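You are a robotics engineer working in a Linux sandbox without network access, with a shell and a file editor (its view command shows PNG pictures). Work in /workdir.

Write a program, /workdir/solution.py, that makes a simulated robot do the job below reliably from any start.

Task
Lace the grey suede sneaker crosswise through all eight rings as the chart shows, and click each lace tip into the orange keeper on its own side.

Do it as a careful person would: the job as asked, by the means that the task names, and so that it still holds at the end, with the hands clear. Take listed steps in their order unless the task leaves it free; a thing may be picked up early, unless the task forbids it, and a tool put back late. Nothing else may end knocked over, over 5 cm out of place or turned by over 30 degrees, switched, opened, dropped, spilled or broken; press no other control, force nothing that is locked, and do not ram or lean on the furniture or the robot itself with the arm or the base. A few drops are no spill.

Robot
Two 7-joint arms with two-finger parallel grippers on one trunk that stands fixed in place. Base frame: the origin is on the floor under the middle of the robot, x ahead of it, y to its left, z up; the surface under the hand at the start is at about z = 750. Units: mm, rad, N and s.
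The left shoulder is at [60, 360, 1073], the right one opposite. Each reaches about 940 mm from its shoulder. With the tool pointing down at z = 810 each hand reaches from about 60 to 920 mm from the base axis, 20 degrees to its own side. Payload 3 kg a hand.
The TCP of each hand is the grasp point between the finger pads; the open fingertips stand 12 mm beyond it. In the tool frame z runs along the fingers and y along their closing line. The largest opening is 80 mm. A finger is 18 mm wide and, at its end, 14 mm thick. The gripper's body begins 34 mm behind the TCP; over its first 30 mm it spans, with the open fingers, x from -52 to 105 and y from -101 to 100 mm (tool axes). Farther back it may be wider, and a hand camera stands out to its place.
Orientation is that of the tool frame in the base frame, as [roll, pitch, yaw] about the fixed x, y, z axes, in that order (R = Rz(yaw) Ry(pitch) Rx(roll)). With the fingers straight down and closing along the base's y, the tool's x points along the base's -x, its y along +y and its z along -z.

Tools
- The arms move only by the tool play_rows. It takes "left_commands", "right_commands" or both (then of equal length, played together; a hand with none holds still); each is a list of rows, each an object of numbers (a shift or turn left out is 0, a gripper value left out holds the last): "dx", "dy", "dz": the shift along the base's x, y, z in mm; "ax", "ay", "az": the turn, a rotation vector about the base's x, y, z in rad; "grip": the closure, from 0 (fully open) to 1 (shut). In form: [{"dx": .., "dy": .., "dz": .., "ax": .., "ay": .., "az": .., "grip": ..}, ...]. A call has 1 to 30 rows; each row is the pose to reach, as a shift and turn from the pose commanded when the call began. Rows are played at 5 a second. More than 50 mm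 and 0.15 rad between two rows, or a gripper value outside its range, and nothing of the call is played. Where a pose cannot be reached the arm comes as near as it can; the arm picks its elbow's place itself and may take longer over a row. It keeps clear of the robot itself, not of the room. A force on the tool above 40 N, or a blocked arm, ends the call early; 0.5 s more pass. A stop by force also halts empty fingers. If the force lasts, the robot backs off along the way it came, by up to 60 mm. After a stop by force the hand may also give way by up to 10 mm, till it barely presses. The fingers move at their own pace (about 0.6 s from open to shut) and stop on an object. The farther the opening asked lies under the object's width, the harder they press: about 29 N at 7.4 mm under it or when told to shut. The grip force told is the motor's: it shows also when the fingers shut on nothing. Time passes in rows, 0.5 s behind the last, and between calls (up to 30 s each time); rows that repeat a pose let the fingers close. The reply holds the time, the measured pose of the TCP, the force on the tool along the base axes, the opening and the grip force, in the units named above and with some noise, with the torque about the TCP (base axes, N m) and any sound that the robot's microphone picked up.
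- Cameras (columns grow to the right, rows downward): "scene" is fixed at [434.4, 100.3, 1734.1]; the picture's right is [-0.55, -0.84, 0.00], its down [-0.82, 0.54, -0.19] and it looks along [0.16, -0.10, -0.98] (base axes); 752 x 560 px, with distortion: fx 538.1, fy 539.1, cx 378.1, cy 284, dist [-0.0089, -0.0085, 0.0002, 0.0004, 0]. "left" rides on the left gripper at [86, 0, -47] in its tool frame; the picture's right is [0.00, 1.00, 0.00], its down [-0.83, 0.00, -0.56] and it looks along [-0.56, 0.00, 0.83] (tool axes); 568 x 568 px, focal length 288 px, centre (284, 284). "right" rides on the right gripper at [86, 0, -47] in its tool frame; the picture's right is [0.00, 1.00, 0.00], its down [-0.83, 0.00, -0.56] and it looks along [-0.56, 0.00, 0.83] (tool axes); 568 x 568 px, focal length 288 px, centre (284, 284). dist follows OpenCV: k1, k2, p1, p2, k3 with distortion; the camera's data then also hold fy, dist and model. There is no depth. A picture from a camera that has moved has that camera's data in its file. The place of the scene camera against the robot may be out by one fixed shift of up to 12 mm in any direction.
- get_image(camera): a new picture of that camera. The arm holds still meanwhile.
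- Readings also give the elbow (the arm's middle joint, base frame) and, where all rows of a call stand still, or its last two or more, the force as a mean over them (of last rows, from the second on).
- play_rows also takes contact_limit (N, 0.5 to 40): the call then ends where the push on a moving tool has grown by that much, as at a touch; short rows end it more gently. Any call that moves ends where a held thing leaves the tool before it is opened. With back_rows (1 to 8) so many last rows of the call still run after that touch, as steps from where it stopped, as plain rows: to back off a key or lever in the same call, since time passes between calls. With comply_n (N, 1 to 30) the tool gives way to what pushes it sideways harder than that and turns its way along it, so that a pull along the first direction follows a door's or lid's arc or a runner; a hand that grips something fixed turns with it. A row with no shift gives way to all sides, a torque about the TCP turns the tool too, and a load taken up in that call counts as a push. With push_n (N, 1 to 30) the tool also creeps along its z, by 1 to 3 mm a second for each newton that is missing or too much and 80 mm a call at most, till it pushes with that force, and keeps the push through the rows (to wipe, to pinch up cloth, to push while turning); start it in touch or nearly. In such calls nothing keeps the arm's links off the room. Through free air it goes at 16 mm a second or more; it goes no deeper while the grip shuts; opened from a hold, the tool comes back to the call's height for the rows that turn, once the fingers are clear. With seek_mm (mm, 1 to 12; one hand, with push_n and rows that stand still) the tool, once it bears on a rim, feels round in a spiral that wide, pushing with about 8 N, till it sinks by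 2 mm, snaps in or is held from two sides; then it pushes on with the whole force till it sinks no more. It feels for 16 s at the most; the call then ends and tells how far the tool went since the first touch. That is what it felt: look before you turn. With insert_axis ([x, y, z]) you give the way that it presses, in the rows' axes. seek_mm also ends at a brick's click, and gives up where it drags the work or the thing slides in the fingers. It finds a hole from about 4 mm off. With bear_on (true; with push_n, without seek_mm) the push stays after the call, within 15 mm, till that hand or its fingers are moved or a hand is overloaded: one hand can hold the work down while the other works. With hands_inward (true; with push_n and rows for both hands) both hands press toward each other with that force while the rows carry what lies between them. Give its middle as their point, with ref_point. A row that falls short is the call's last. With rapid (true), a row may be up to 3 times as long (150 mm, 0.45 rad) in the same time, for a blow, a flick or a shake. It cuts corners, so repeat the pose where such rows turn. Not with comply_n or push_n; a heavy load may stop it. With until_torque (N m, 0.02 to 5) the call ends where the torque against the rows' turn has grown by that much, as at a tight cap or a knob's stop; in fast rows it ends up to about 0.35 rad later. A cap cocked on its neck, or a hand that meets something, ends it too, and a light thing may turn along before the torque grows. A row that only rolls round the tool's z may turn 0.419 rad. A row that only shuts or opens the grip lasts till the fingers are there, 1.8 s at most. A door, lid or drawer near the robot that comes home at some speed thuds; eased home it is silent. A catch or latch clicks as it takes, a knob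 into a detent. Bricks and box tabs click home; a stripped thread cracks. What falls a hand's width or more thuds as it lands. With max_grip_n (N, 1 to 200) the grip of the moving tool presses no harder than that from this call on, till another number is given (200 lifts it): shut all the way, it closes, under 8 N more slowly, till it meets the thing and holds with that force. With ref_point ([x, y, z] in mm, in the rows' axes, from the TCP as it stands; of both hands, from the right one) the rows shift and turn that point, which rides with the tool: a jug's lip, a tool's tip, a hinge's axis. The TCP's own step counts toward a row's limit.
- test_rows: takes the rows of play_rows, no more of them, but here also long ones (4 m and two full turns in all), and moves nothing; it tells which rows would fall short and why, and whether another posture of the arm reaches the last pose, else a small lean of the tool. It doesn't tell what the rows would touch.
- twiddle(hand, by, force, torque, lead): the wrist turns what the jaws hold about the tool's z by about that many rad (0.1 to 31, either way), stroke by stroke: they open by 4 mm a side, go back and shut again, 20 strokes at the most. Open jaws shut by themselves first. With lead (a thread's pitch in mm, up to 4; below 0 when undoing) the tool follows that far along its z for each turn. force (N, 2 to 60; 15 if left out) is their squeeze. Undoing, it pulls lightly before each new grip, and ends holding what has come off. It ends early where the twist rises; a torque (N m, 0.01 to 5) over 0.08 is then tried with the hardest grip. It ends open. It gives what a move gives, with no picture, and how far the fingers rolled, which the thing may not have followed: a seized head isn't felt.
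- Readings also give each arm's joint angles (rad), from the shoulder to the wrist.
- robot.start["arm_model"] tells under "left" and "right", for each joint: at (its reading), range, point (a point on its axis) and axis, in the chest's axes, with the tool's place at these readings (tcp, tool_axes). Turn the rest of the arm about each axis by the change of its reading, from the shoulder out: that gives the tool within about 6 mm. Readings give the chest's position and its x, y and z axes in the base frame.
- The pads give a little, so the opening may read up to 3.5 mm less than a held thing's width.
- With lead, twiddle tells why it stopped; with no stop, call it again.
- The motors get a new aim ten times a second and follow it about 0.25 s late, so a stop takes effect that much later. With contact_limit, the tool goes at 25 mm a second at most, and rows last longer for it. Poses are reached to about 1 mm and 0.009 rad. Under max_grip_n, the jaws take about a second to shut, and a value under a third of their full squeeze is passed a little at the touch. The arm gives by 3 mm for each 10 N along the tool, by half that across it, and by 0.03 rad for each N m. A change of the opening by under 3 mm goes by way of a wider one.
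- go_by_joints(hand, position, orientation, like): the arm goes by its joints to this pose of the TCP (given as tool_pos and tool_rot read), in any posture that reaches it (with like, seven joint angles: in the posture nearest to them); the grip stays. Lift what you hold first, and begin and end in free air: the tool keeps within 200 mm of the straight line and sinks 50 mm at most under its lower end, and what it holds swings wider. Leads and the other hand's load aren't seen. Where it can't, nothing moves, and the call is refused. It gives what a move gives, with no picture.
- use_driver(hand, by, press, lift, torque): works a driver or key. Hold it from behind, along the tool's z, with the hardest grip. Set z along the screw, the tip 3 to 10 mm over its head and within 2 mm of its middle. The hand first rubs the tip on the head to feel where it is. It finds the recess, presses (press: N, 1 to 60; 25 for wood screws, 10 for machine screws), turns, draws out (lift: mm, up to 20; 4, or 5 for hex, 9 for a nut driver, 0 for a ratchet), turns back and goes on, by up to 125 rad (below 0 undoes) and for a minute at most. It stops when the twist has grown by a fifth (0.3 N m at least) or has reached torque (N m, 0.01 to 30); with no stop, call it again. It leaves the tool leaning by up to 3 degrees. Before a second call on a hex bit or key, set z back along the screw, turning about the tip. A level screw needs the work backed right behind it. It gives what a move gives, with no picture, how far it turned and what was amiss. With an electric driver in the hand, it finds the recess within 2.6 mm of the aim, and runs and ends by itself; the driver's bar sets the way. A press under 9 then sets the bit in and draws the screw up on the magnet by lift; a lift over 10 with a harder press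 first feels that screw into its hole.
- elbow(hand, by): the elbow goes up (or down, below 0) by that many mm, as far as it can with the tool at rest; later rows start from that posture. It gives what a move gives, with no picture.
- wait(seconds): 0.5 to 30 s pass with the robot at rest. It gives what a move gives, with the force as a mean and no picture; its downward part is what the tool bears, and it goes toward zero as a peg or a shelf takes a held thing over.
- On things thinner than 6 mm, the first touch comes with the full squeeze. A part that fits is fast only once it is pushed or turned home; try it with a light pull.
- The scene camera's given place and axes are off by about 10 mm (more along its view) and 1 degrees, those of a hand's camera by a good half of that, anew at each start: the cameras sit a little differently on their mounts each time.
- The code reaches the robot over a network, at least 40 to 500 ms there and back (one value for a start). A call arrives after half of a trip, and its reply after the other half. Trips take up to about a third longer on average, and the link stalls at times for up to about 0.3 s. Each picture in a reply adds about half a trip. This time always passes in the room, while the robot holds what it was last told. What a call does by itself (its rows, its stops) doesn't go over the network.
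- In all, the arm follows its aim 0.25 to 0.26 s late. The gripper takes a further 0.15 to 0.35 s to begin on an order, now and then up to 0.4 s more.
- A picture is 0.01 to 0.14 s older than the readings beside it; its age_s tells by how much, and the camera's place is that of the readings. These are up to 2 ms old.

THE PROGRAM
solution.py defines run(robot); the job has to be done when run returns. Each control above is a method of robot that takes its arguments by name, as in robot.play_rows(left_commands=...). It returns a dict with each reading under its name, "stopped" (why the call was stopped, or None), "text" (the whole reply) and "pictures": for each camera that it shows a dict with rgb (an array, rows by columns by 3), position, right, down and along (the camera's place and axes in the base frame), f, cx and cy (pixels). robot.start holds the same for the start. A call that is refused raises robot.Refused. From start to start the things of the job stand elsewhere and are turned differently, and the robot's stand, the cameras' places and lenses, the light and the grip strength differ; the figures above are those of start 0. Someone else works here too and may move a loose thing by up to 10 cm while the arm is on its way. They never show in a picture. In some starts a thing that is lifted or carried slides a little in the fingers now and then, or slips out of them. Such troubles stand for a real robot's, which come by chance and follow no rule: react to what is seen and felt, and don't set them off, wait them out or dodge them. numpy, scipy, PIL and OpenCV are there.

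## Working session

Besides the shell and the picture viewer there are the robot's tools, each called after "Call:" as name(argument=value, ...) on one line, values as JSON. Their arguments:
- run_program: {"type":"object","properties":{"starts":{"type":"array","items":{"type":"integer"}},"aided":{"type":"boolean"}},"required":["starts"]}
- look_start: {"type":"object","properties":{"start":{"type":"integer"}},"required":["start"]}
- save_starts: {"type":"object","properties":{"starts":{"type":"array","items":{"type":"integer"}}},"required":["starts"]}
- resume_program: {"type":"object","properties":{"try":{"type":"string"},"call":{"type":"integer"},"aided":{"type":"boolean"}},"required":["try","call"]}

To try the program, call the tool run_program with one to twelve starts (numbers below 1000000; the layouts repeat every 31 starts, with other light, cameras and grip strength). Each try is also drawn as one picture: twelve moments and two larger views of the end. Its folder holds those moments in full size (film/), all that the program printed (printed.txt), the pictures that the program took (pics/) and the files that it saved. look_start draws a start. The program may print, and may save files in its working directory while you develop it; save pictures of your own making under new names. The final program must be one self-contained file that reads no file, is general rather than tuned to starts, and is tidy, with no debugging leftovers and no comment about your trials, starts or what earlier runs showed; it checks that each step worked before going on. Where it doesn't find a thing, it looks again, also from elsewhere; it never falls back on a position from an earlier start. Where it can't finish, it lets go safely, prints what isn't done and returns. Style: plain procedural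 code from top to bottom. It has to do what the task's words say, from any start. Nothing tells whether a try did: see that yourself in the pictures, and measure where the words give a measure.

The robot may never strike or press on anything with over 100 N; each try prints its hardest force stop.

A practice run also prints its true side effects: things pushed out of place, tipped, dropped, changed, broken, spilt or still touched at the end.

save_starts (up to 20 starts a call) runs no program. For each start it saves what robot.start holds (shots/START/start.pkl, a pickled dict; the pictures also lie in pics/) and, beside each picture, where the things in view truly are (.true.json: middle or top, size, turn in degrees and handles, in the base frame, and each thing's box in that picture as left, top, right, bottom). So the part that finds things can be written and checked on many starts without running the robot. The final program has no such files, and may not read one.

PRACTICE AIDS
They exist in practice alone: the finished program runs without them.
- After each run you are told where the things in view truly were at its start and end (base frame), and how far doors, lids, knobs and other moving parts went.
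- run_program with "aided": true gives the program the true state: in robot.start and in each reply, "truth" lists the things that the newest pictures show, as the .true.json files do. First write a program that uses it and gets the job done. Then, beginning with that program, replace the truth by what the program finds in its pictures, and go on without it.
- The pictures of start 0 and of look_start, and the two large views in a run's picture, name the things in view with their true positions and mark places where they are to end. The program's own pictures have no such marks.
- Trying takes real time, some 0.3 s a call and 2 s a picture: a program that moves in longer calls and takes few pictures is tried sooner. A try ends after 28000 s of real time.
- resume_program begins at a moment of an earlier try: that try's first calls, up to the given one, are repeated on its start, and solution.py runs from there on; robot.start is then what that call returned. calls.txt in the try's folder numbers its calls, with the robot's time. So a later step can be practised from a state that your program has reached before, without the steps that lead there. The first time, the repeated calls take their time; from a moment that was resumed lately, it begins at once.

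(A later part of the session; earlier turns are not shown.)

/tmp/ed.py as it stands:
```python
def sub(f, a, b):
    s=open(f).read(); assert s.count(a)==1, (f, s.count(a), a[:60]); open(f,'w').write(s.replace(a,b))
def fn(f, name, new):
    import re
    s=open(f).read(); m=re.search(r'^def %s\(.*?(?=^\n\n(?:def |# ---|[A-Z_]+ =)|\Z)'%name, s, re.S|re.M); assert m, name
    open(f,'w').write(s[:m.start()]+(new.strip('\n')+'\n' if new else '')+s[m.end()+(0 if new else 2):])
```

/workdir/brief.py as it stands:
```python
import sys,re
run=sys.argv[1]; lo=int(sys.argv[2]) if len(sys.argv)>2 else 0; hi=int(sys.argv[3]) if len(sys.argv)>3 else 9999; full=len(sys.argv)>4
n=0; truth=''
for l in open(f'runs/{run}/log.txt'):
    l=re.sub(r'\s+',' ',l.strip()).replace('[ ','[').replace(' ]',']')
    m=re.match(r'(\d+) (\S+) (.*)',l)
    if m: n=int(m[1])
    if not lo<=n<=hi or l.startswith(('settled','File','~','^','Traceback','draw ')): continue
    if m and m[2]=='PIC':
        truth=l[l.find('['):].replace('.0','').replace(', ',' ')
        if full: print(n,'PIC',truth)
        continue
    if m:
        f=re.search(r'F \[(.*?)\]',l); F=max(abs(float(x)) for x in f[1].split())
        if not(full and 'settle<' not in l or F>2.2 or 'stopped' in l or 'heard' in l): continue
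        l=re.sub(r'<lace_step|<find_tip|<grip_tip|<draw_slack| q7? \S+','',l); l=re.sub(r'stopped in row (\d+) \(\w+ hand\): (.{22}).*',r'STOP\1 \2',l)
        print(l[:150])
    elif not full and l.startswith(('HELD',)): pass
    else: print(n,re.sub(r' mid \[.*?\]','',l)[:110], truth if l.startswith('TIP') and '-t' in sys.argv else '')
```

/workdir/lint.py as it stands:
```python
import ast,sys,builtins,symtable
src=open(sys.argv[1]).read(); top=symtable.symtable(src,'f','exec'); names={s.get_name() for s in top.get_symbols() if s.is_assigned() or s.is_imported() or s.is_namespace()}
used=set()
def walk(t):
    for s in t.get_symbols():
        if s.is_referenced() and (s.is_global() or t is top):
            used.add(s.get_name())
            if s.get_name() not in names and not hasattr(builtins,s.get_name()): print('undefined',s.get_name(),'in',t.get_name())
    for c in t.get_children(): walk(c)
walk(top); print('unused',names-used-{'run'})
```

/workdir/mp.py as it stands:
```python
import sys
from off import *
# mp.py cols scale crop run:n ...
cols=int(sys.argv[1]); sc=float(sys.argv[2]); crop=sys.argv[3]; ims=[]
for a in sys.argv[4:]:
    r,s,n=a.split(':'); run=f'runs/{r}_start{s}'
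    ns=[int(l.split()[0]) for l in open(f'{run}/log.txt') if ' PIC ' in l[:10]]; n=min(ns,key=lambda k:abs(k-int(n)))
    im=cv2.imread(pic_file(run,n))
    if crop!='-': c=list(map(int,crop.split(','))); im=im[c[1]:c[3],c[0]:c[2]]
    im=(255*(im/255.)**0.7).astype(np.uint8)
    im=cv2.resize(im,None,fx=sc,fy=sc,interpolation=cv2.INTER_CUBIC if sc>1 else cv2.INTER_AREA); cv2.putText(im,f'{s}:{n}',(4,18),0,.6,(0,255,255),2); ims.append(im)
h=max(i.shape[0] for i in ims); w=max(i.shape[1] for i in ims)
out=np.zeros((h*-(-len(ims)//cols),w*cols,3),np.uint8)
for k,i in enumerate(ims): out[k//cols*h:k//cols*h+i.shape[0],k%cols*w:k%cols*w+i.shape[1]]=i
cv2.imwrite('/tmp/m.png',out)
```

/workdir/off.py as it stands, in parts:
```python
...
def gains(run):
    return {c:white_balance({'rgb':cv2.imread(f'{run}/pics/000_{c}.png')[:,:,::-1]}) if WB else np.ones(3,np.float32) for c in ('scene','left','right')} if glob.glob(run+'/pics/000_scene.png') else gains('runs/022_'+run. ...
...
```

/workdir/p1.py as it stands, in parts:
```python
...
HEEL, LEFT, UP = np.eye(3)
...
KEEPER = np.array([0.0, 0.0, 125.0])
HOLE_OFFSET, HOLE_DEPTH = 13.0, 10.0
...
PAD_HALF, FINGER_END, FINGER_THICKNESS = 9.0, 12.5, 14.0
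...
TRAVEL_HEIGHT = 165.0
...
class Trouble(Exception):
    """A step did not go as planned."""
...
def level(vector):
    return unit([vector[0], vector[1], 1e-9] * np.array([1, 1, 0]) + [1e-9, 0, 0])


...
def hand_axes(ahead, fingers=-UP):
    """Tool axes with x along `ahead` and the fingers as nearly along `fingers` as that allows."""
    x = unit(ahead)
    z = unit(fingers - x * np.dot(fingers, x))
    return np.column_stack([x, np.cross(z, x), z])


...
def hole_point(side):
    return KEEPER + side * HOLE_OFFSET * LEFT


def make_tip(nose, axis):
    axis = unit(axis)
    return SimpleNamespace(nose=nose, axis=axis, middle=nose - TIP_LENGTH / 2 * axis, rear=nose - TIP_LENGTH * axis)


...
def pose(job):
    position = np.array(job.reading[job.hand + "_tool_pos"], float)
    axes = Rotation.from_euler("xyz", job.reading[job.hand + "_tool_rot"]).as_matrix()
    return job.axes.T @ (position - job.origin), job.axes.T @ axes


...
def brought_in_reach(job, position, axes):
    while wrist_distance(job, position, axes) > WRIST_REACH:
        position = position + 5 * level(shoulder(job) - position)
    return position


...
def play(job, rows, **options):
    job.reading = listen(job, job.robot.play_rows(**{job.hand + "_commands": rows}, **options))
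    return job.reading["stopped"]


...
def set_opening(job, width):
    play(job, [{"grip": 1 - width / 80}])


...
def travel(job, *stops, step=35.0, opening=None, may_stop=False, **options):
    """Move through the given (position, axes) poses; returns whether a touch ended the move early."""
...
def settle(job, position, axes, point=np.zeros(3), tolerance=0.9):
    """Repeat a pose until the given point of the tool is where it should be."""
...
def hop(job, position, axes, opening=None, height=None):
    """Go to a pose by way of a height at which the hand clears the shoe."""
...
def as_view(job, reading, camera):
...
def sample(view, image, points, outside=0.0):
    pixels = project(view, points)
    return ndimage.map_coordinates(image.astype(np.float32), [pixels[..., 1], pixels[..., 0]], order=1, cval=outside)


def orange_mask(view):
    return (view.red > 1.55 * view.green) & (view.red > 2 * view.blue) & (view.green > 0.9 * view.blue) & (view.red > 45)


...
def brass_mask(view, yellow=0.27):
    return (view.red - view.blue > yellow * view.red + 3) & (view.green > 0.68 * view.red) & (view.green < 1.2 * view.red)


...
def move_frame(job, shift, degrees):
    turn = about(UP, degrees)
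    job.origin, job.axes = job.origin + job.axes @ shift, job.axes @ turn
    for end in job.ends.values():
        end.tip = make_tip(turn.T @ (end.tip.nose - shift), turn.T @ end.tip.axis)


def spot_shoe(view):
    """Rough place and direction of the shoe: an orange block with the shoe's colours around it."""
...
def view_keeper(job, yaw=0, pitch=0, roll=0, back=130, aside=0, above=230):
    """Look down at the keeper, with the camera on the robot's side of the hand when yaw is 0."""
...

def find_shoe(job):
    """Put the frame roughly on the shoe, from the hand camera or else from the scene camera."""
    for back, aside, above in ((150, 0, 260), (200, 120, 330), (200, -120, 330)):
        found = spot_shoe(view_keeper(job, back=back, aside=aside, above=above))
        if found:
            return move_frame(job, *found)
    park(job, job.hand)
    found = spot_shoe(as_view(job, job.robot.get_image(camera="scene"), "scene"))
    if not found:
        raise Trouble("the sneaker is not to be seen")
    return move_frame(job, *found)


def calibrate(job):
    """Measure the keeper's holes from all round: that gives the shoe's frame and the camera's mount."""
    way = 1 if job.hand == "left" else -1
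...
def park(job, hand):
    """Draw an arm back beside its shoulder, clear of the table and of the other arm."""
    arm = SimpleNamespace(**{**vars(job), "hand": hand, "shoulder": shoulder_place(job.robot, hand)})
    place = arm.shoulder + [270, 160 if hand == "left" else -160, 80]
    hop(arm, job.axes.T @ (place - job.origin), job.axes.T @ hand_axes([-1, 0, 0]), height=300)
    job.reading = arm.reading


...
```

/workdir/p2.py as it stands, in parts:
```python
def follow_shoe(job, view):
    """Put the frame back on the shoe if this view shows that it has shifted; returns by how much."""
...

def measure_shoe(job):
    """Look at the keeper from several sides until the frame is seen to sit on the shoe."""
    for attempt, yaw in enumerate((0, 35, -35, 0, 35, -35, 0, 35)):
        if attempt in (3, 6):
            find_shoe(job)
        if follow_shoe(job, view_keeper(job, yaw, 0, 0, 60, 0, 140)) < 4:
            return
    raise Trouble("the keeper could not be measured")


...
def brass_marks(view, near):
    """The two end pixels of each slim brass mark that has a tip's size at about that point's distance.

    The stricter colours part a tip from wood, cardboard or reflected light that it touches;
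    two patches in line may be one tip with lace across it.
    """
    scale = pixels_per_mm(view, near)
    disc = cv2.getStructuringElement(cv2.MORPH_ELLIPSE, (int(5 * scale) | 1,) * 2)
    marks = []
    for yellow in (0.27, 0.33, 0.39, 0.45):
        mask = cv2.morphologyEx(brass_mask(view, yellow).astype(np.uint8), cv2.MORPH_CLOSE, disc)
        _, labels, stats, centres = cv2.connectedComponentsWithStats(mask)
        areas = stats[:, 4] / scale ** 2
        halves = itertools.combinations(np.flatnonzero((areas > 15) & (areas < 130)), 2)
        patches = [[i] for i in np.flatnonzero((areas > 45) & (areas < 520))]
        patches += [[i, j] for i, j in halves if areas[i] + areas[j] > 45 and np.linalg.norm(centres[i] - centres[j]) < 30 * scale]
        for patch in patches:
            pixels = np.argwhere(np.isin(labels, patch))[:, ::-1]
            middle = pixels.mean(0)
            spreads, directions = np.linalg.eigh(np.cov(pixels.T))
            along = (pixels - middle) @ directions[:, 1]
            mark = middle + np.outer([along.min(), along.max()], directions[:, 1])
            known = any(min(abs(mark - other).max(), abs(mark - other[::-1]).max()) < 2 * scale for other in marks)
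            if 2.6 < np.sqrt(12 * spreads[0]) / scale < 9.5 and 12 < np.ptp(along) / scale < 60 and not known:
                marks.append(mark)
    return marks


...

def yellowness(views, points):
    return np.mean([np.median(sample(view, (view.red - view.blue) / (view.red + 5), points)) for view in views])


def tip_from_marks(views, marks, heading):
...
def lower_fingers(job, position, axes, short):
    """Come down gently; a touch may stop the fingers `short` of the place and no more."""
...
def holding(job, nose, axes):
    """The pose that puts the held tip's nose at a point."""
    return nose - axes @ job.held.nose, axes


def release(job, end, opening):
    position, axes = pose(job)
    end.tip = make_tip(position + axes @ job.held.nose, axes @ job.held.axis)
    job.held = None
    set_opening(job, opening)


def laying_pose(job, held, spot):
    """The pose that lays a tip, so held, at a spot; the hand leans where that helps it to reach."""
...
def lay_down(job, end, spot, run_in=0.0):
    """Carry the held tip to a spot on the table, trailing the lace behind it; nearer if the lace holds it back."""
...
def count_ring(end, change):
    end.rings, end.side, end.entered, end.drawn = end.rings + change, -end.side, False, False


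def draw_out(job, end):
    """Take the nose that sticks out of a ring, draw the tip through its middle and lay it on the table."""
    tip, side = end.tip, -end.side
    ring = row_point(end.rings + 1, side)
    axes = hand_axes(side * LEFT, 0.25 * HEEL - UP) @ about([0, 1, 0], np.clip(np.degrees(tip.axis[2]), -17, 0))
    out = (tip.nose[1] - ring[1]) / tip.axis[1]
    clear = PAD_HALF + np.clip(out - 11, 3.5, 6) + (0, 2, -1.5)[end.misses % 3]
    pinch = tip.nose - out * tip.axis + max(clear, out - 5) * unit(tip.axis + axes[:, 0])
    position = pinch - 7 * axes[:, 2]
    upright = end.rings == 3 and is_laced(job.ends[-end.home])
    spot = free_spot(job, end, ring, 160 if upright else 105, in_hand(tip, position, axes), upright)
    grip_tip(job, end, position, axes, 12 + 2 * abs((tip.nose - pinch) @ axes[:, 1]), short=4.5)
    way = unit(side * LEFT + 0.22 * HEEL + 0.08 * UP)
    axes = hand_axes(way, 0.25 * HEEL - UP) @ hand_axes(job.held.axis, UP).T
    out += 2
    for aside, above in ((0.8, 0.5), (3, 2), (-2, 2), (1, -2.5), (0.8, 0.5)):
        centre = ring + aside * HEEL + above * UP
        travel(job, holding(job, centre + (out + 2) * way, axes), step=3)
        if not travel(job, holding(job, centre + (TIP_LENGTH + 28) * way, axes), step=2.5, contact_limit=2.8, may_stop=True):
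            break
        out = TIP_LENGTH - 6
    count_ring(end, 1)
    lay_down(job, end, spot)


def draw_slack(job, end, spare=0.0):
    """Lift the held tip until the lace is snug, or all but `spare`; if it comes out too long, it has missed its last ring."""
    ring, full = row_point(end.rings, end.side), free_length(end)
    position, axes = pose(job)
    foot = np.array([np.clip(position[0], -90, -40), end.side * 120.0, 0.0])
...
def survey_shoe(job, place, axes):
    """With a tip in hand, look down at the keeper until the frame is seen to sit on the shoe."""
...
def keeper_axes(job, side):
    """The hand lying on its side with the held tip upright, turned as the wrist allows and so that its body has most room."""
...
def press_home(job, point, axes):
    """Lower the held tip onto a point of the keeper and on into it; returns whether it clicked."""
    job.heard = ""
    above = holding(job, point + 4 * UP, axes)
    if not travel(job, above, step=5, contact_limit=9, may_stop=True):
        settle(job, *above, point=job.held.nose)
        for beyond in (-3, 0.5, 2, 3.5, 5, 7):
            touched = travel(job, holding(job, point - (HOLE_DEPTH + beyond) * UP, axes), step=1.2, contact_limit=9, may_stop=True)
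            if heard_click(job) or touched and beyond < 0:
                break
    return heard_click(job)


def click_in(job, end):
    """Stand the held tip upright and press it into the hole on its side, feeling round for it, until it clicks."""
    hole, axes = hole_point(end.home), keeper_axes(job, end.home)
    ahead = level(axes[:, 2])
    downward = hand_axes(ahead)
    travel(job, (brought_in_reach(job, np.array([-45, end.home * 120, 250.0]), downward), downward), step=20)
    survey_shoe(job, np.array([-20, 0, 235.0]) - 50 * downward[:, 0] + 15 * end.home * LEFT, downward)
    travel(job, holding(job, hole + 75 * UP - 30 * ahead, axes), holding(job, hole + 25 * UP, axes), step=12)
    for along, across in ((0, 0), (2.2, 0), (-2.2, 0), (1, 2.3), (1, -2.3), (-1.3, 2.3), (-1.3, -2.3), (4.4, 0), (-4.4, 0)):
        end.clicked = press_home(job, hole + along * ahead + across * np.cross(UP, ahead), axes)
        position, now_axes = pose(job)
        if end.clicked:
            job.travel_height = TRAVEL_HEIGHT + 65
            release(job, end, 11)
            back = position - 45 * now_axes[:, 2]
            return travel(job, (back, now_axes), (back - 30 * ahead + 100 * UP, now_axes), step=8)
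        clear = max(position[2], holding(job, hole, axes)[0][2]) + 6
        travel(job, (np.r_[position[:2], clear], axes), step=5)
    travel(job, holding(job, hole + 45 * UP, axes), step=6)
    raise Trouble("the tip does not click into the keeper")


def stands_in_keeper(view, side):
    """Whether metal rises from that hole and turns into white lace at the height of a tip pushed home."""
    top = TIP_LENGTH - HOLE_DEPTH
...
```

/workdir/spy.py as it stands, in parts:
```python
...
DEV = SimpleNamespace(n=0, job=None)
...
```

```bash
cd /workdir && python3 ev.py 032_start81 | cut -c200-3000; cat tipdbg.py; cat /tmp/reg.py
```

```text
515:press_!(1,-19,146) 516:press_!(1,-19,146) 517:press_!(2,-19,146) 518:press_!(2,-19,146) 519:press_!(1,-19,146) 535:press_!(0,-21,146) 536:press_!(0,-21,145) 537:press_!(0,-21,145) 538:press_!(0,-20,145) 539:press_!(0,-20,145) 544:press_!(3,-20,145) 545:press_!(3,-20,145) 546:press_!(3,-20,145) 547:press_!(3,-20,145) 548:press_!(3,-20,145) **588:the tip does not click into the keeper.** shoe2.6 609:B4(57,-325) HAUL 624:lower_!(10,-200,16) 628:haul_l!(-36,-148,293) 630:haul_l!(-52,-222,25) 639:B4(-54,-313) SHIFT 671:B4(-51,-355) HAUL 691:haul_l!(-62,-156,328) 725:B4(-27,-187) **739:the tip slipped out of the fingers.** shoe999.0 shoe999.0 shoe999.0 shoe999.0 shoe999.0 shoe999.0 shoe999.0 shoe999.0 **763:While recovering: the keeper could not be measured** shoe999.0 shoe999.0 shoe999.0 shoe999.0 shoe999.0 shoe999.0 shoe999.0 shoe999.0 **803:the keeper could not be measured.** shoe999.0 shoe999.0 shoe999.0 shoe999.0 shoe999.0 shoe999.0 shoe999.0 shoe999.0 **826:While recovering: the keeper could not be measured** shoe999.0 shoe999.0 shoe999.0 shoe999.0 shoe999.0 shoe999.0 shoe999.0 shoe999.0 **866:the keeper could not be measured.**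 shoe999.0 shoe999.0 shoe999.0 shoe999.0 shoe999.0 shoe999.0 shoe999.0 shoe999.0 **889:While recovering: the keeper could not be measured** shoe999.0 shoe999.0 shoe999.0 shoe999.0 shoe999.0 shoe999.0 shoe999.0 shoe999.0 **929:the keeper could not be measured.** shoe999.0 shoe999.0 shoe999.0 shoe999.0 shoe999.0 shoe999.0 shoe999.0 shoe999.0 **952:While recovering: the keeper could not be measured** shoe999.0 shoe999.0 shoe999.0 shoe999.0 shoe999.0 shoe999.0 shoe999.0 shoe999.0 **992:the keeper could not be measured.** shoe999.0 shoe999.0 shoe999.0 shoe999.0 shoe999.0 shoe999.0 shoe999.0 shoe999.0 **1015:While recovering: the keeper could not be measured** shoe999.0 shoe999.0 shoe999.0 shoe999.0 shoe999.0 shoe999.0 shoe999.0 shoe999.0 **1055:the keeper could not be measured.** shoe999.0 shoe999.0 shoe999.0 shoe999.0 shoe999.0 shoe999.0 shoe999.0 shoe999.0 **1078:While recovering: the keeper could not be measured** **1080:Not done: the left end is through 4 of its 4 rings** **1080:Not done: the right end is through 4 of its 4 ring**
import sys,off
from off import *
# tipdbg.py run n : the pair of pictures ending at call n
run='runs/'+sys.argv[1]; n=int(sys.argv[2]); ns=[int(l.split()[0]) for l in open(f'{run}/log.txt') if ' PIC ' in l[:10]]
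n=min(ns,key=lambda k:abs(k-n)); a=ns[ns.index(n)-1]
vs=[view_at(run,a),view_at(run,n)]; job=job_at(run,n-1)
for e in job.ends.values(): print(e.home,e.rings,e.tip.middle)
c=(vs[0].position+vs[1].position)/2
e=min(job.ends.values(),key=lambda e:np.linalg.norm((e.tip.middle-c)[:2]))
for v in vs: print([m.round().tolist() for m in brass_marks(v,e.tip.middle)])
for t in tips_in(vs,e.tip.middle,e.tip.axis): print('tip',t.middle,t.axis,t.length)
cv2.imwrite('/tmp/m.png',np.hstack([np.where(brass_mask(v)[...,None],[255,0,255],v.rgb[...,::-1]).astype(np.uint8) for v in vs]))
# tip detection on every saved pair of tips_near pictures, against the truth
import sys,re; sys.path.insert(0,'/workdir')
import off
from off import *
from multiprocessing import Pool
off.WB=int(sys.argv[1])
def do(run):
    L=[l for l in open(run+'/log.txt') if ' PIC ' in l[:10]]; out=[]; i=0
    while i<len(L)-1:
        if 'PIC tips_near' in L[i] and 'PIC tips_near' in L[i+1]:
            a,b=int(L[i].split()[0]),int(L[i+1].split()[0]); tr=[np.array(c[0]) for c in ast.literal_eval(L[i+1][L[i+1].index('['):])]; i+=2
            vs=[view_at(run,a),view_at(run,b)]; job=job_at(run,b-1)
            c=(vs[0].position+vs[1].position)/2; c=c+vs[0].axes[:,2]*[1,1,0]*110
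            e=min(job.ends.values(),key=lambda e:np.linalg.norm((e.tip.middle-c)[:2]))
            want=[t for t in tr if np.linalg.norm((t-c)[:2])<60 and t[2]>-5 and not(t[2]>125)]
            if not want and 'search_tip' not in L[i-1]: continue
            near=want[0] if want else e.tip.middle
            tips=tips_in(vs,near,e.tip.axis)
            false=[t for t in tips if min([np.linalg.norm(t.middle-q) for q in tr]+[99])>12]
            err=min([np.linalg.norm(t.middle-near) for t in tips]+[99]) if want else 0
            out.append((run[5:],b,err,len(false)))
        else: i+=1
    return out
if __name__=='__main__':
    R=sum(Pool().map(do,sorted(glob.glob('runs/031_*')+glob.glob('runs/022_*'))),[])
    e=np.array([r[2] for r in R]); print(len(R),'median',np.median(e[e>0]),'>2.5:',(e>2.5).sum(),'>12:',(e>12).sum(),'false',sum(r[3]>0 for r in R))
    print(' '.join(f'{r[0][:3]}:{r[0][9:]}:{r[1]}={r[2]:.0f}'+'f'*r[3] for r in R if r[2]>3.5 or r[3]))
```

```bash
cd /workdir && python3 brief.py 032_start81 724 772 f | cut -c1-150 | head -60; python3 mp.py 3 0.8 - 032:81:743 032:81:766 032:81:768
```

```text
724 t1410 tips_near p [-29.2 -156.3 101.] az -163 F [0.9 -0.2 0.6] w 30.1 g 0.1
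725 PIC [([-256 241 3] 90) ([-44 -191 3] 90)]
725 TIP -1 rings 4 nose [-27. -186.7 2.5] axis [96. 29. -0.] len 34.7 
726 t1412 pinch p [-55.5 -195.5 26.6] az -163 F [-0.6 0.8 -0.3] w 22.4 g 0.0
728 t1415 lower_fingers<pinch p [-54.8 -195. 15.9] az -163 F [0.1 -0. 0.] w 22.4 g 0.1
729 t1416 set_opening<pinch p [-54.8 -195. 15.9] az -163 F [-0.1 -0.3 -1.] w 12.9 g 0.1
730 t1417 lower_fingers<pinch p [-53.5 -195. 14.2] az -163 F [0.4 -1.1 0.2] w 11.1 g 0.1 STOP3 the force on the tool 
731 t1419 pinch p [-53.1 -194.8 15.2] az -163 F [-0.2 -0.6 2.9] w 4.5 g 8.0
732 t1420 pinch p [-53.1 -194.7 15.5] az -163 F [-1.4 -0.2 3.6] w 3.9 g 19.9
732 HELD [-24. 0. 18.4] [-98. -0. 21.] 
733 t1424 p [-53.5 -194.4 147.7] az -163 F [0.7 -0.3 -0.1] w 4.0 g 19.9
734 t1428 click_in p [-45. -121.3 250.6] az 99 F [0.1 0.2 0.4] w 4.0 g 19.5
735 t1429 survey_shoe<click_in p [-13.1 -64.2 234.] az 99 F [-0.5 -0.1 0.4] w 4.0 g 19.8
736 PIC [([-256 241 3] 90) ([-12 -72 218] 78)]
736 shoe [0. 0. 0.] 0.9 
737 t1434 click_in p [2.4 -24.7 177.9] az 97 F [-0.5 -0.4 -0.1] w 3.9 g 20.1
738 t1436 press_home<click_in p [2.4 -26.1 156.4] az 98 F [-0.2 0.9 0.3] w 3.9 g 19.8
739 t1438 press_home<click_in p [2.1 -26.1 149.8] az 100 F [-0.4 0.5 0.1] w 0.0 g 15.6 STOP8 the held thing left th
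739 Trying again: the tip slipped out of the fingers. 
740 t1439 let_go p [2.2 -26.2 149.8] az 100 F [-0.3 0.8 1.4] w 0.0 g 16.0
741 t1440 set_opening<release<let_go p [2.2 -26.2 149.8] az 100 F [-0.2 -0.9 0.1] w 14.0 g 0.1
742 t1441 set_opening<let_go p [2.2 -26.2 149.8] az 100 F [-0.5 -0.1 -0.2] w 14.0 g 0.1
743 t1443 let_go p [6.8 -55.4 156.] az 100 F [1. -0.5 0.7] w 14.0 g 0.2
744 t1449 view_keeper<measure_shoe p [20. 15.6 218.5] az -141 F [1.6 -0.2 -0.1] w 79.8 g 0.1
745 PIC [([-263 233 3] 90) ([-2 3 128] 90)]
745 shoe [0. 0. 0.] 999.0 
746 t1451 view_keeper<measure_shoe p [8.7 25.8 217.4] az -106 F [-0.4 0.1 0.2] w 79.8 g 0.1
747 PIC [([-263 230 3] 90) ([-2 3 128] 90)]
747 shoe [0. 0. 0.] 999.0 
748 t1454 view_keeper<measure_shoe p [25.3 1.2 218.3] az -176 F [0. -0.2 0.1] w 79.8 g 0.1
749 PIC [([-265 228 3] 90) ([-3 3 128] 90)]
749 shoe [0. 0. 0.] 999.0 
750 t1456 view_keeper<find_shoe<measure_shoe p [-50.7 -39.1 338.5] az -141 F [-1.1 -0.1 0.5] w 79.8 g 0.0
751 PIC [([-268 227 3] 90) ([-3 3 128] 90)]
752 t1458 view_keeper<measure_shoe p [19.1 16.7 216.4] az -141 F [0. -0.2 0.1] w 79.8 g 0.2
753 PIC [([-265 230 3] 90) ([1 8 128] 90)]
753 shoe [0. 0. 0.] 999.0 
754 t1460 view_keeper<measure_shoe p [9.4 23.7 218.3] az -107 F [-0.3 0.3 -0.6] w 79.8 g 0.1
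755 PIC [([-267 228 3] 90) ([1 8 128] 90)]
755 shoe [0. 0. 0.] 999.0 
756 t1463 view_keeper<measure_shoe p [25. 1.5 219.3] az -176 F [-1. -0.4 -0.1] w 79.8 g 0.1
757 PIC [([-269 226 3] 90) ([1 8 128] 90)]
757 shoe [0. 0. 0.] 999.0 
758 t1465 view_keeper<find_shoe<measure_shoe p [-50.3 -39.4 338.5] az -141 F [0.1 -0.2 0.7] w 79.8 g 0.0
759 PIC [([-269 224 3] 90) ([1 8 128] 90)]
760 t1467 view_keeper<measure_shoe p [18.9 17.1 216.1] az -140 F [-0.1 -0.4 -0.1] w 79.8 g 0.0
761 PIC [([-279 213 3] 90) ([0 9 128] 90)]
761 shoe [0. 0. 0.] 999.0 
762 t1469 view_keeper<measure_shoe p [8.2 25.4 219.5] az -104 F [-0.2 -0.6 0.1] w 79.8 g 0.1
763 PIC [([-279 210 3] 90) ([0 9 128] 90)]
763 shoe [0. 0. 0.] 999.0 
763 While recovering: the keeper could not be measured. 
764 t1471 set_opening<tips_near p [8.1 25.5 219.4] az -104 F [0.4 0.1 -0.1] w 29.9 g 0.0
765 t1473 tips_near p [14.5 29.8 174.7] az -156 F [0.7 -0.9 0.] w 29.9 g 0.1
766 PIC [([-282 207 3] 90) ([0 9 128] 90)]
767 t1475 tips_near p [38.6 -25.8 175.8] az -156 F [-0.6 -0.7 0.3] w 29.9 g 0.0
768 PIC [([-284 206 3] 90) ([0 9 128] 90)]
769 t1480 tips_near p [65. -363. 99.5] az 100 F [-0.7 -0.1 -0.6] w 29.9 g 0.2
770 PIC [([-283 203 3] 90) ([0 9 128] 90)]
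771 t1482 tips_near p [7.3 -373.7 99.4] az 100 F [0.5 0.2 0.3] w 29.9 g 0.1
```

View /tmp/m.png

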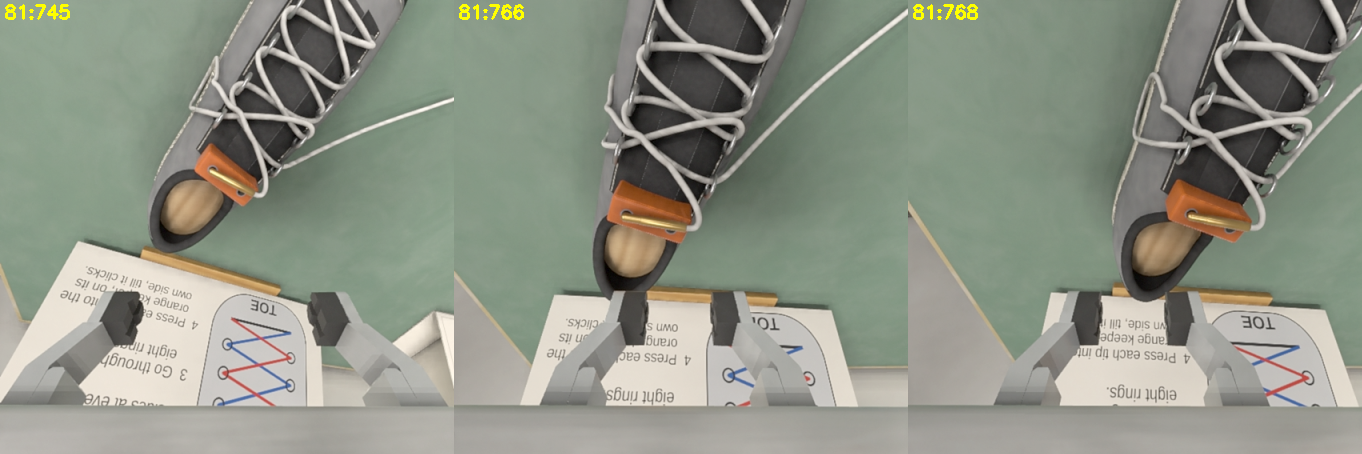

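```bash
cd /workdir && cp p1.py old/p1_032.py; cp p2.py old/p2_032.py; cp p3.py old/p3_032.py; cat /tmp/ed.py; cat spy.py; cat mk.sh
```

```text
def sub(f, a, b):
    s=open(f).read(); assert s.count(a)==1, (f, s.count(a), a[:60]); open(f,'w').write(s.replace(a,b))
def fn(f, name, new):
    import re
    s=open(f).read(); m=re.search(r'^def %s\(.*?(?=^\n\n(?:def |# ---|[A-Z_]+ =)|\Z)'%name, s, re.S|re.M); assert m, name
    open(f,'w').write(s[:m.start()]+(new.strip('\n')+'\n' if new else '')+s[m.end()+(0 if new else 2):])


# ======================= development logging =======================
import inspect, pickle, traceback, time
np.set_printoptions(precision=1, suppress=True, linewidth=220)
LOG = open('log.txt', 'w')
DEV = SimpleNamespace(n=0, job=None)
_print = print
def print(*a):
    _print(*a, file=LOG, flush=True)
def state():
    j = DEV.job
    def tp(t): return None if t is None else (t.nose.tolist(), t.axis.tolist())
    return dict(hand=j.hand, shoulder=j.shoulder.tolist(), origin=j.origin.tolist(), axes=j.axes.tolist(), mount=j.mount.tolist(), held=tp(j.held), travel_height=j.travel_height, gains={c: g.tolist() for c, g in j.gains.items()},
                ends={s: {k: (tp(v) if k == 'tip' else (v.item() if isinstance(v, np.generic) else v)) for k, v in vars(e).items()} for s, e in getattr(j, 'ends', {}).items()})
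def restore(robot, st):
    def tp(t): return None if t is None else make_tip(np.array(t[0]), np.array(t[1]))
    job = SimpleNamespace(robot=robot, reading=robot.wait(seconds=0.5), hand=st['hand'], held=tp(st['held']), heard='', travel_height=st.get('travel_height', 165.), **{k: np.array(st[k]) for k in ('shoulder', 'origin', 'axes', 'mount')})
    job.gains = {c: np.array(g, np.float32) for c, g in st['gains'].items()}
    job.ends = {s: SimpleNamespace(**{k: (tp(v) if k == 'tip' else v) for k, v in e.items()}) for s, e in st['ends'].items()}
    return job
STATES = open('states.txt', 'w')
class Spy:
    def __init__(s, robot): s.r = robot; s.start = robot.start; s.Refused = robot.Refused
    def __getattr__(s, name):
        def call(**kw):
            names = []
            f = inspect.currentframe().f_back
            while f and f.f_code.co_name != 'run':
                if 'job' in f.f_locals: DEV.job = f.f_locals['job']
                if f.f_code.co_name not in ('play', 'travel', 'look', '<listcomp>', 'main', 'hop', 'next_step', 'lace_shoe'): names.append(f.f_code.co_name)
                f = f.f_back
            if DEV.job: _print(DEV.n, repr(state()), file=STATES, flush=True)
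            r = getattr(s.r, name)(**kw); DEV.n += 1; j = DEV.job
            tag = '<'.join(names[:3])
            if name == 'get_image':
                tr = [((j.axes.T @ (np.array(t['centre']) - j.origin)).round().tolist(), t.get('tilt')) for t in r.get('truth') or [] if 'tip' in t['name']] if j else ''
                print(DEV.n, 'PIC', tag, tr)
            elif j and j.hand + '_tool_pos' in r:
                h = j.hand; p, R = pose(SimpleNamespace(**{**vars(j), 'reading': r}))
                extra = [l for l in r['text'].split('\n') if l and not l.startswith(('left', 'right', 'chest', 'clock', 'stops so far'))]
                print(DEV.n, 't%.0f' % r['clock'], tag, 'p', p, 'az %.0f' % np.degrees(np.arctan2(R[1, 0], R[0, 0])), 'F', j.axes.T @ r[h + '_force'], 'w', r[h + '_grip_width'], 'g', r[h + '_gripper_force'], 'q %.1f,%.1f,%.1f,%.1f' % tuple(r[h + '_joint angles'][i] for i in (0, 1, 2, 6)), r['stopped'] or '', extra or '')
            return r
        return call
_settle = settle
def settle(job, position, axes, point=np.zeros(3), tolerance=0.7):
    _settle(job, position, axes, point, tolerance); p, R = pose(job)
    print('   settled', p + R @ point - position - axes @ point, np.degrees(Rotation.from_matrix(R @ axes.T).as_rotvec()))
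_find_tip = find_tip
def find_tip(job, end):
    t = _find_tip(job, end)
    if t is None: return print('   NOTIP', end.home)
    print('   TIP', end.home, 'rings', end.rings, 'nose', t.nose, 'mid', t.middle, 'axis', (t.axis * 100).round(), 'len %.1f' % t.length); return t
_grip_tip = grip_tip
def grip_tip(job, *a, **k):
    _grip_tip(job, *a, **k); print('   HELD', job.held.nose, (job.held.axis * 100).round())
def run(robot):
    try: main(Spy(robot))
    except Exception:
        _print(traceback.format_exc()[-120:]); print(traceback.format_exc())
    _print('calls', DEV.n, 'cpu %.0f' % time.process_time())
_draw_slack = draw_slack
def draw_slack(job, end, **a):
    r = _draw_slack(job, end, **a); p, R = pose(job)
    print('   DRAWN', end.rings, 'len %.0f' % np.linalg.norm(p + R @ job.held.rear - row_point(end.rings, end.side)))
    return r
_follow_shoe = follow_shoe
def follow_shoe(job, view):
    o, a = job.origin, job.axes; m = _follow_shoe(job, view)
    print('   shoe', a.T @ (job.origin - o), '%.1f' % min(m, 999)); return m
_seen_hold = seen_hold
def seen_hold(job, view, gripped):
    t = _seen_hold(job, view, gripped); print('hold %.1f' % ((t.nose - gripped.nose) @ gripped.axis / 0.8)); return t
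_report = report
def report(job):
    _report(job); _print([(e.rings, e.clicked) for e in job.ends.values()])
MOST_MISHAPS = 6
#!/bin/bash
# mk.sh xfile [run call]
cd /workdir
{ cat p1.py p2.py; [ -f p3.py ] && sed 's/^def run(robot)/def main(robot)/' p3.py; 
if [ -n "$2" ]; then echo; echo "ST = $(python3 -c "
from off import *
st=states('runs/$2'); print(repr(st[max(k for k in st if k<=$3)]))")"; fi
[ "$1" != "-" ] && cat $1; cat spy.py; } > solution.py
python3 -c "import ast;ast.parse(open('solution.py').read())"
```

```bash
cd /workdir && cat > /tmp/e1.py <<'EOF'
import sys; sys.path.insert(0,'/tmp')
from ed import *
fn('p1.py','heard_click','''
def is_latched(job):
    """A tip snaps as its hole takes it, and pops if it comes loose again."""
    return re.findall("snap|click|pop", job.heard)[-1:] in (["snap"], ["click"])
''')
fn('p1.py','find_shoe','''
def find_shoe(job):
    """Put the frame roughly on the shoe if it is plainly off it, from the hand camera or else from the scene camera."""
    for back, aside, above in ((150, 0, 260), (200, 120, 330), (200, -120, 330)):
        found = spot_shoe(view_keeper(job, back=back, aside=aside, above=above))
        if found:
            break
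    else:
        park(job, job.hand)
        found = spot_shoe(as_view(job, job.robot.get_image(camera="scene"), "scene"))
    if not found:
        raise Trouble("the sneaker is not to be seen")
    if np.linalg.norm(found[0]) > 12 or abs(found[1]) > 6:
        move_frame(job, *found)
''')
fn('p2.py','measure_shoe','''
def measure_shoe(job):
    """Look at the keeper from several sides until the frame is seen to sit on the shoe; the rough place has to do if a hole is covered."""
    for attempt, yaw in enumerate((0, 35, -35, 0, 35, -35)):
        if attempt == 3:
            find_shoe(job)
        if follow_shoe(job, view_keeper(job, yaw, 0, 0, 60, 0, 140)) < 4:
            break
''')
fn('p2.py','yellowness','''
def yellowness(views, points):
    return np.mean([np.median(sample(view, ~orange_mask(view) * (view.red - view.blue) / (view.red + 5), points)) for view in views])
''')
fn('p2.py','pinch','''
def close_on(job, holds):
    """Close the fingers softly, then firmly."""
    play(job, [{"grip": 1.0}], max_grip_n=7)
    for force in (200, 25, 200, 25) if holds is holds_tip else (18,):
        play(job, [{"grip": 1.0}] * 2, max_grip_n=force)
        if not holds(job):
            raise Trouble("the fingers did not close on what they came for")
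        if job.reading[job.hand + "_gripper_force"] > 16:
            break


def pinch(job, end, holds, position, axes, opening, short=2.8):
    """Come down on this end's tip or lace and take hold of it."""
    on_table = position[2] < 20
    end.misses += 1
    above = position - (15 if on_table else 25) * axes[:, 2]
    now, now_axes = pose(job)
    near = np.linalg.norm((now - position)[:2]) < 75 and now_axes[:, 0] @ axes[:, 0] > 0.7
    hop(job, above, axes, opening=opening, height=max(above[2] + 15, now[2]) if near else None)
    settle(job, above, axes, tolerance=1.2)
    if on_table and opening > 14:
        # The fingers reach farther as they close, so most of the closing is done off the table.
        lower_fingers(job, position + 2.2 * UP, axes, short - 1)
        set_opening(job, 11)
    lower_fingers(job, position, axes, short)
    close_on(job, holds)
    end.misses = 0
''')
sub('p2.py','''    count_ring(end, 1)
    lay_down(job, end, spot)
''','''    count_ring(end, 1)
    if upright:
        # Some slack lets the lace sag, out of the way of the hand that is to take the tip from the shoe's side.
        position, axes = laying_pose(job, job.held, spot)
        farther = brought_in_reach(job, position + 55 * level(spot.rear - ring) + ring[2] * UP, axes)
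        travel(job, (farther, axes), step=6, contact_limit=3.5, may_stop=True)
    lay_down(job, end, spot)
''')
fn('p2.py','press_home','''
def press_down(job, point, axes):
    """Press the held tip down into a point of the keeper, until it clicks or proves to stand on the top."""
    for beyond in (-3, 0.5, 2, 3.5, 5, 7):
        touched = travel(job, holding(job, point - (HOLE_DEPTH + beyond) * UP, axes), step=1.2, contact_limit=9, may_stop=True)
        if is_latched(job) or touched and beyond < 0:
            break


def feel_for_hole(job, hole, axes):
    """Try the upright tip on the hole and round it, until it clicks or has sunk in up to the fingers."""
    ahead = level(axes[:, 2])
    for along, across in ((0, 0), (2.2, 0), (-2.2, 0), (1, 2.3), (1, -2.3), (-1.3, 2.3), (-1.3, -2.3), (4.4, 0), (-4.4, 0), (-6.6, 0)):
        point = hole + along * ahead + across * np.cross(UP, ahead)
        above = holding(job, point + 4 * UP, axes)
        if not travel(job, above, step=5, contact_limit=9, may_stop=True):
            settle(job, *above, point=job.held.nose)
            press_down(job, point, axes)
        position, _ = pose(job)
        if is_latched(job) or position[2] < hole[2] + FINGER_END + 1:
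            return
        travel(job, (np.r_[position[:2], max(position[2] + 6, above[0][2] + 2)], axes), step=5)
    travel(job, holding(job, hole + 45 * UP, axes), step=6)
    raise Trouble("the tip does not go into the keeper")


def press_anew(job, end, axes):
    """Take a tip that stands loose in its hole farther up, and press it on down."""
    position, _ = pose(job)
    point = np.r_[end.tip.nose[:2], KEEPER[2]]
    higher = point + 20 * UP - 7 * level(axes[:, 2])
    travel(job, (np.r_[position[:2], higher[2]], axes), (higher, axes), step=2)
    close_on(job, holds_tip)
    position, now_axes = pose(job)
    job.held = make_tip(now_axes.T @ (point - (HOLE_DEPTH - 3) * UP - position), now_axes.T @ -UP)
    press_down(job, point, axes)
''')
fn('p2.py','click_in','''
def click_in(job, end):
    """Stand the held tip upright and press it into the hole on its side, until it stays latched with the fingers open."""
    hole, axes = hole_point(end.home), keeper_axes(job, end.home)
    ahead = level(axes[:, 2])
    downward = hand_axes(ahead)
    travel(job, (brought_in_reach(job, np.array([-45, end.home * 120, 250.0]), downward), downward), step=20)
    survey_shoe(job, np.array([-20, 0, 235.0]) - 50 * downward[:, 0] + 15 * end.home * LEFT, downward)
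    travel(job, holding(job, hole + 75 * UP - 30 * ahead, axes), holding(job, hole + 25 * UP, axes), step=12)
    job.heard = ""
    feel_for_hole(job, hole, axes)
    release(job, end, 11)
    for _ in range(3):
        if not is_latched(job):
            press_anew(job, end, axes)
            release(job, end, 11)
    job.travel_height = TRAVEL_HEIGHT + 65
    position, axes = pose(job)
    back = position - 45 * axes[:, 2]
    travel(job, (back, axes), (back - 30 * ahead + 100 * UP, axes), step=8)
    end.clicked = is_latched(job)
    if not end.clicked:
        raise Trouble("the tip does not click into the keeper")
''')
EOF
python3 /tmp/e1.py && ./mk.sh - && python3 lint.py solution.py | head; grep -n heard_click p*.py; python3 tipdbg.py 032_start81 768; python3 /tmp/reg.py 1 | cut -c1-600
```

```text
unused {'restore', 'pickle'}
1 4 [-220.2  229.4    4. ]
-1 4 [  4.   -7.7 127.5]
[[[340.0, 370.0], [239.0, 366.0]], [[404.0, 376.0], [363.0, 372.0]], [[335.0, 370.0], [240.0, 366.0]], [[329.0, 370.0], [240.0, 366.0]], [[323.0, 370.0], [241.0, 366.0]]]
[[[455.0, 376.0], [326.0, 362.0]], [[498.0, 478.0], [455.0, 455.0]]]
779 median 1.6546406088625814 >2.5: 91 >12: 24 false 14
022:0:72=4 022:0:130=1f 022:0:241=18f 022:0:245=99 022:0:249=4 022:12:66=4 022:12:410=4 022:12:414=4 022:25:254=99 022:25:330=99 022:25:334=99 022:7:343=99 022:7:347=99 022:7:431=7 022:7:447=99 022:7:559=8 022:7:596=1f 022:9:266=99 022:9:270=99 022:9:274=9 022:9:646=99 022:9:650=99 022:9:654=99 031:33:309=1f 031:33:313=1f 031:33:484=2f 031:36:319=4 031:36:438=99 031:36:442=1ff 031:36:446=2ff 031:36:522=99 031:36:526=99 031:37:620=1f 031:39:444=99 031:39:651=99 031:41:582=2f 031:46:416=75f 031:49:509=68f 031:49:513=99 031:50:403=99 031:50:407=1f 031:50:524=51 031:51:75=4 031:51:125=99 031:51:53
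```

```bash
cd /workdir && grep -n "def press_anew\|def feel_for_hole\|def close_on\|def is_latched\|def press_down" p*.py && python3 tipdbg.py 032_start81 768
```

```text
p1.py:167:def is_latched(job):
p2.py:311:def close_on(job, holds):
p2.py:726:def press_down(job, point, axes):
p2.py:734:def feel_for_hole(job, hole, axes):
p2.py:751:def press_anew(job, end, axes):
1 4 [-220.2  229.4    4. ]
-1 4 [  4.   -7.7 127.5]
[[[340.0, 370.0], [239.0, 366.0]], [[404.0, 376.0], [363.0, 372.0]], [[335.0, 370.0], [240.0, 366.0]], [[329.0, 370.0], [240.0, 366.0]], [[323.0, 370.0], [241.0, 366.0]]]
[[[455.0, 376.0], [326.0, 362.0]], [[498.0, 478.0], [455.0, 455.0]]]
```

View /tmp/m.png

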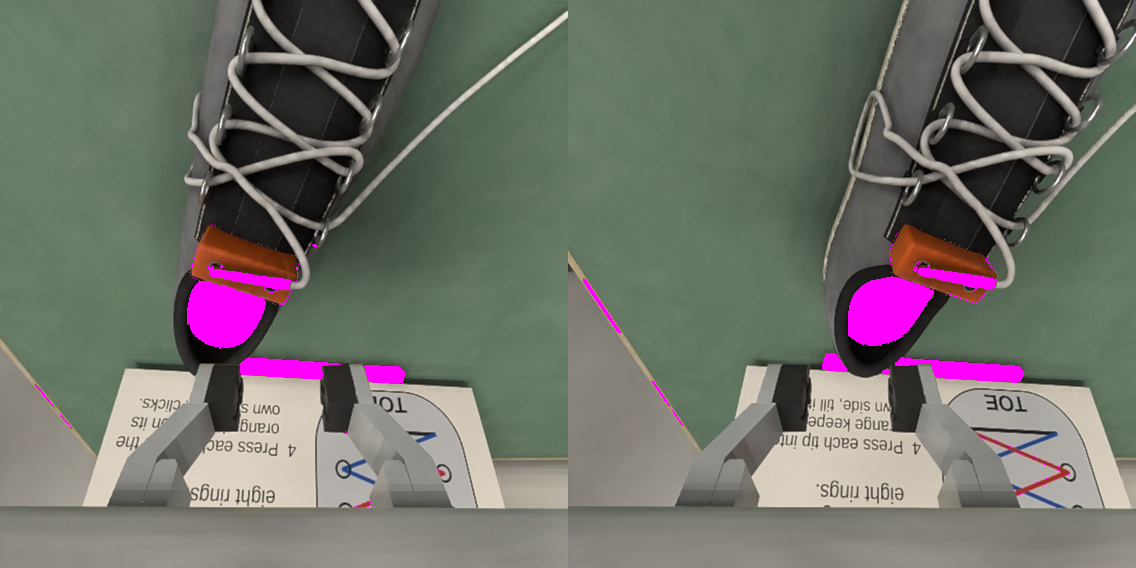

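```bash
cd /workdir && cat > /tmp/e2.py <<'EOF'
import sys; sys.path.insert(0,'/tmp')
from ed import *
sub('p2.py','''    marks = []
    for yellow in (0.27, 0.33, 0.39, 0.45):
        mask = cv2.morphologyEx(brass_mask(view, yellow).astype(np.uint8), cv2.MORPH_CLOSE, disc)
''','''    keeper = ndimage.binary_dilation(ndimage.binary_opening(orange_mask(view)), np.ones((3, 3)))
    marks = []
    for yellow in (0.27, 0.33, 0.39, 0.45):
        mask = cv2.morphologyEx((brass_mask(view, yellow) & ~keeper).astype(np.uint8), cv2.MORPH_CLOSE, disc) * ~keeper
''')
EOF
python3 /tmp/e2.py && ./mk.sh - && python3 tipdbg.py 032_start81 768 | tail -2; timeout 500 python3 /tmp/reg.py 1 | cut -c1-200
```

```text
[[[427.0, 285.0], [348.0, 268.0]], [[455.0, 376.0], [326.0, 362.0]]]
tip [  0.8   7.1 127.2] [ 0.2 -1.  -0.1] 36.04878377524341
779 median 1.6563431430937459 >2.5: 92 >12: 24 false 14
022:0:72=4 022:0:130=1f 022:0:241=18f 022:0:245=99 022:0:249=4 022:12:66=4 022:12:410=4 022:12:414=4 022:25:254=99 022:25:330=99 022:25:334=99 022:7:343=99 022:7:347=99 022:7:431=7 022:7:447=99 022:7:
```

```bash
cd /workdir && cat > x_short.py <<'EOF'

_rgp = rear_grasp_pose
def rear_grasp_pose(tip, upright, yaw=0):
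    p, a = _rgp(tip, upright, yaw)
    j = DEV.job
    if upright and j.ends[-1].clicked and int(j.gains['left'][0] * 1e4) % 2:
        p = p + 8 * level(tip.axis)
    return p, a
EOF
./mk.sh x_short.py
```

```text
(no output)
```

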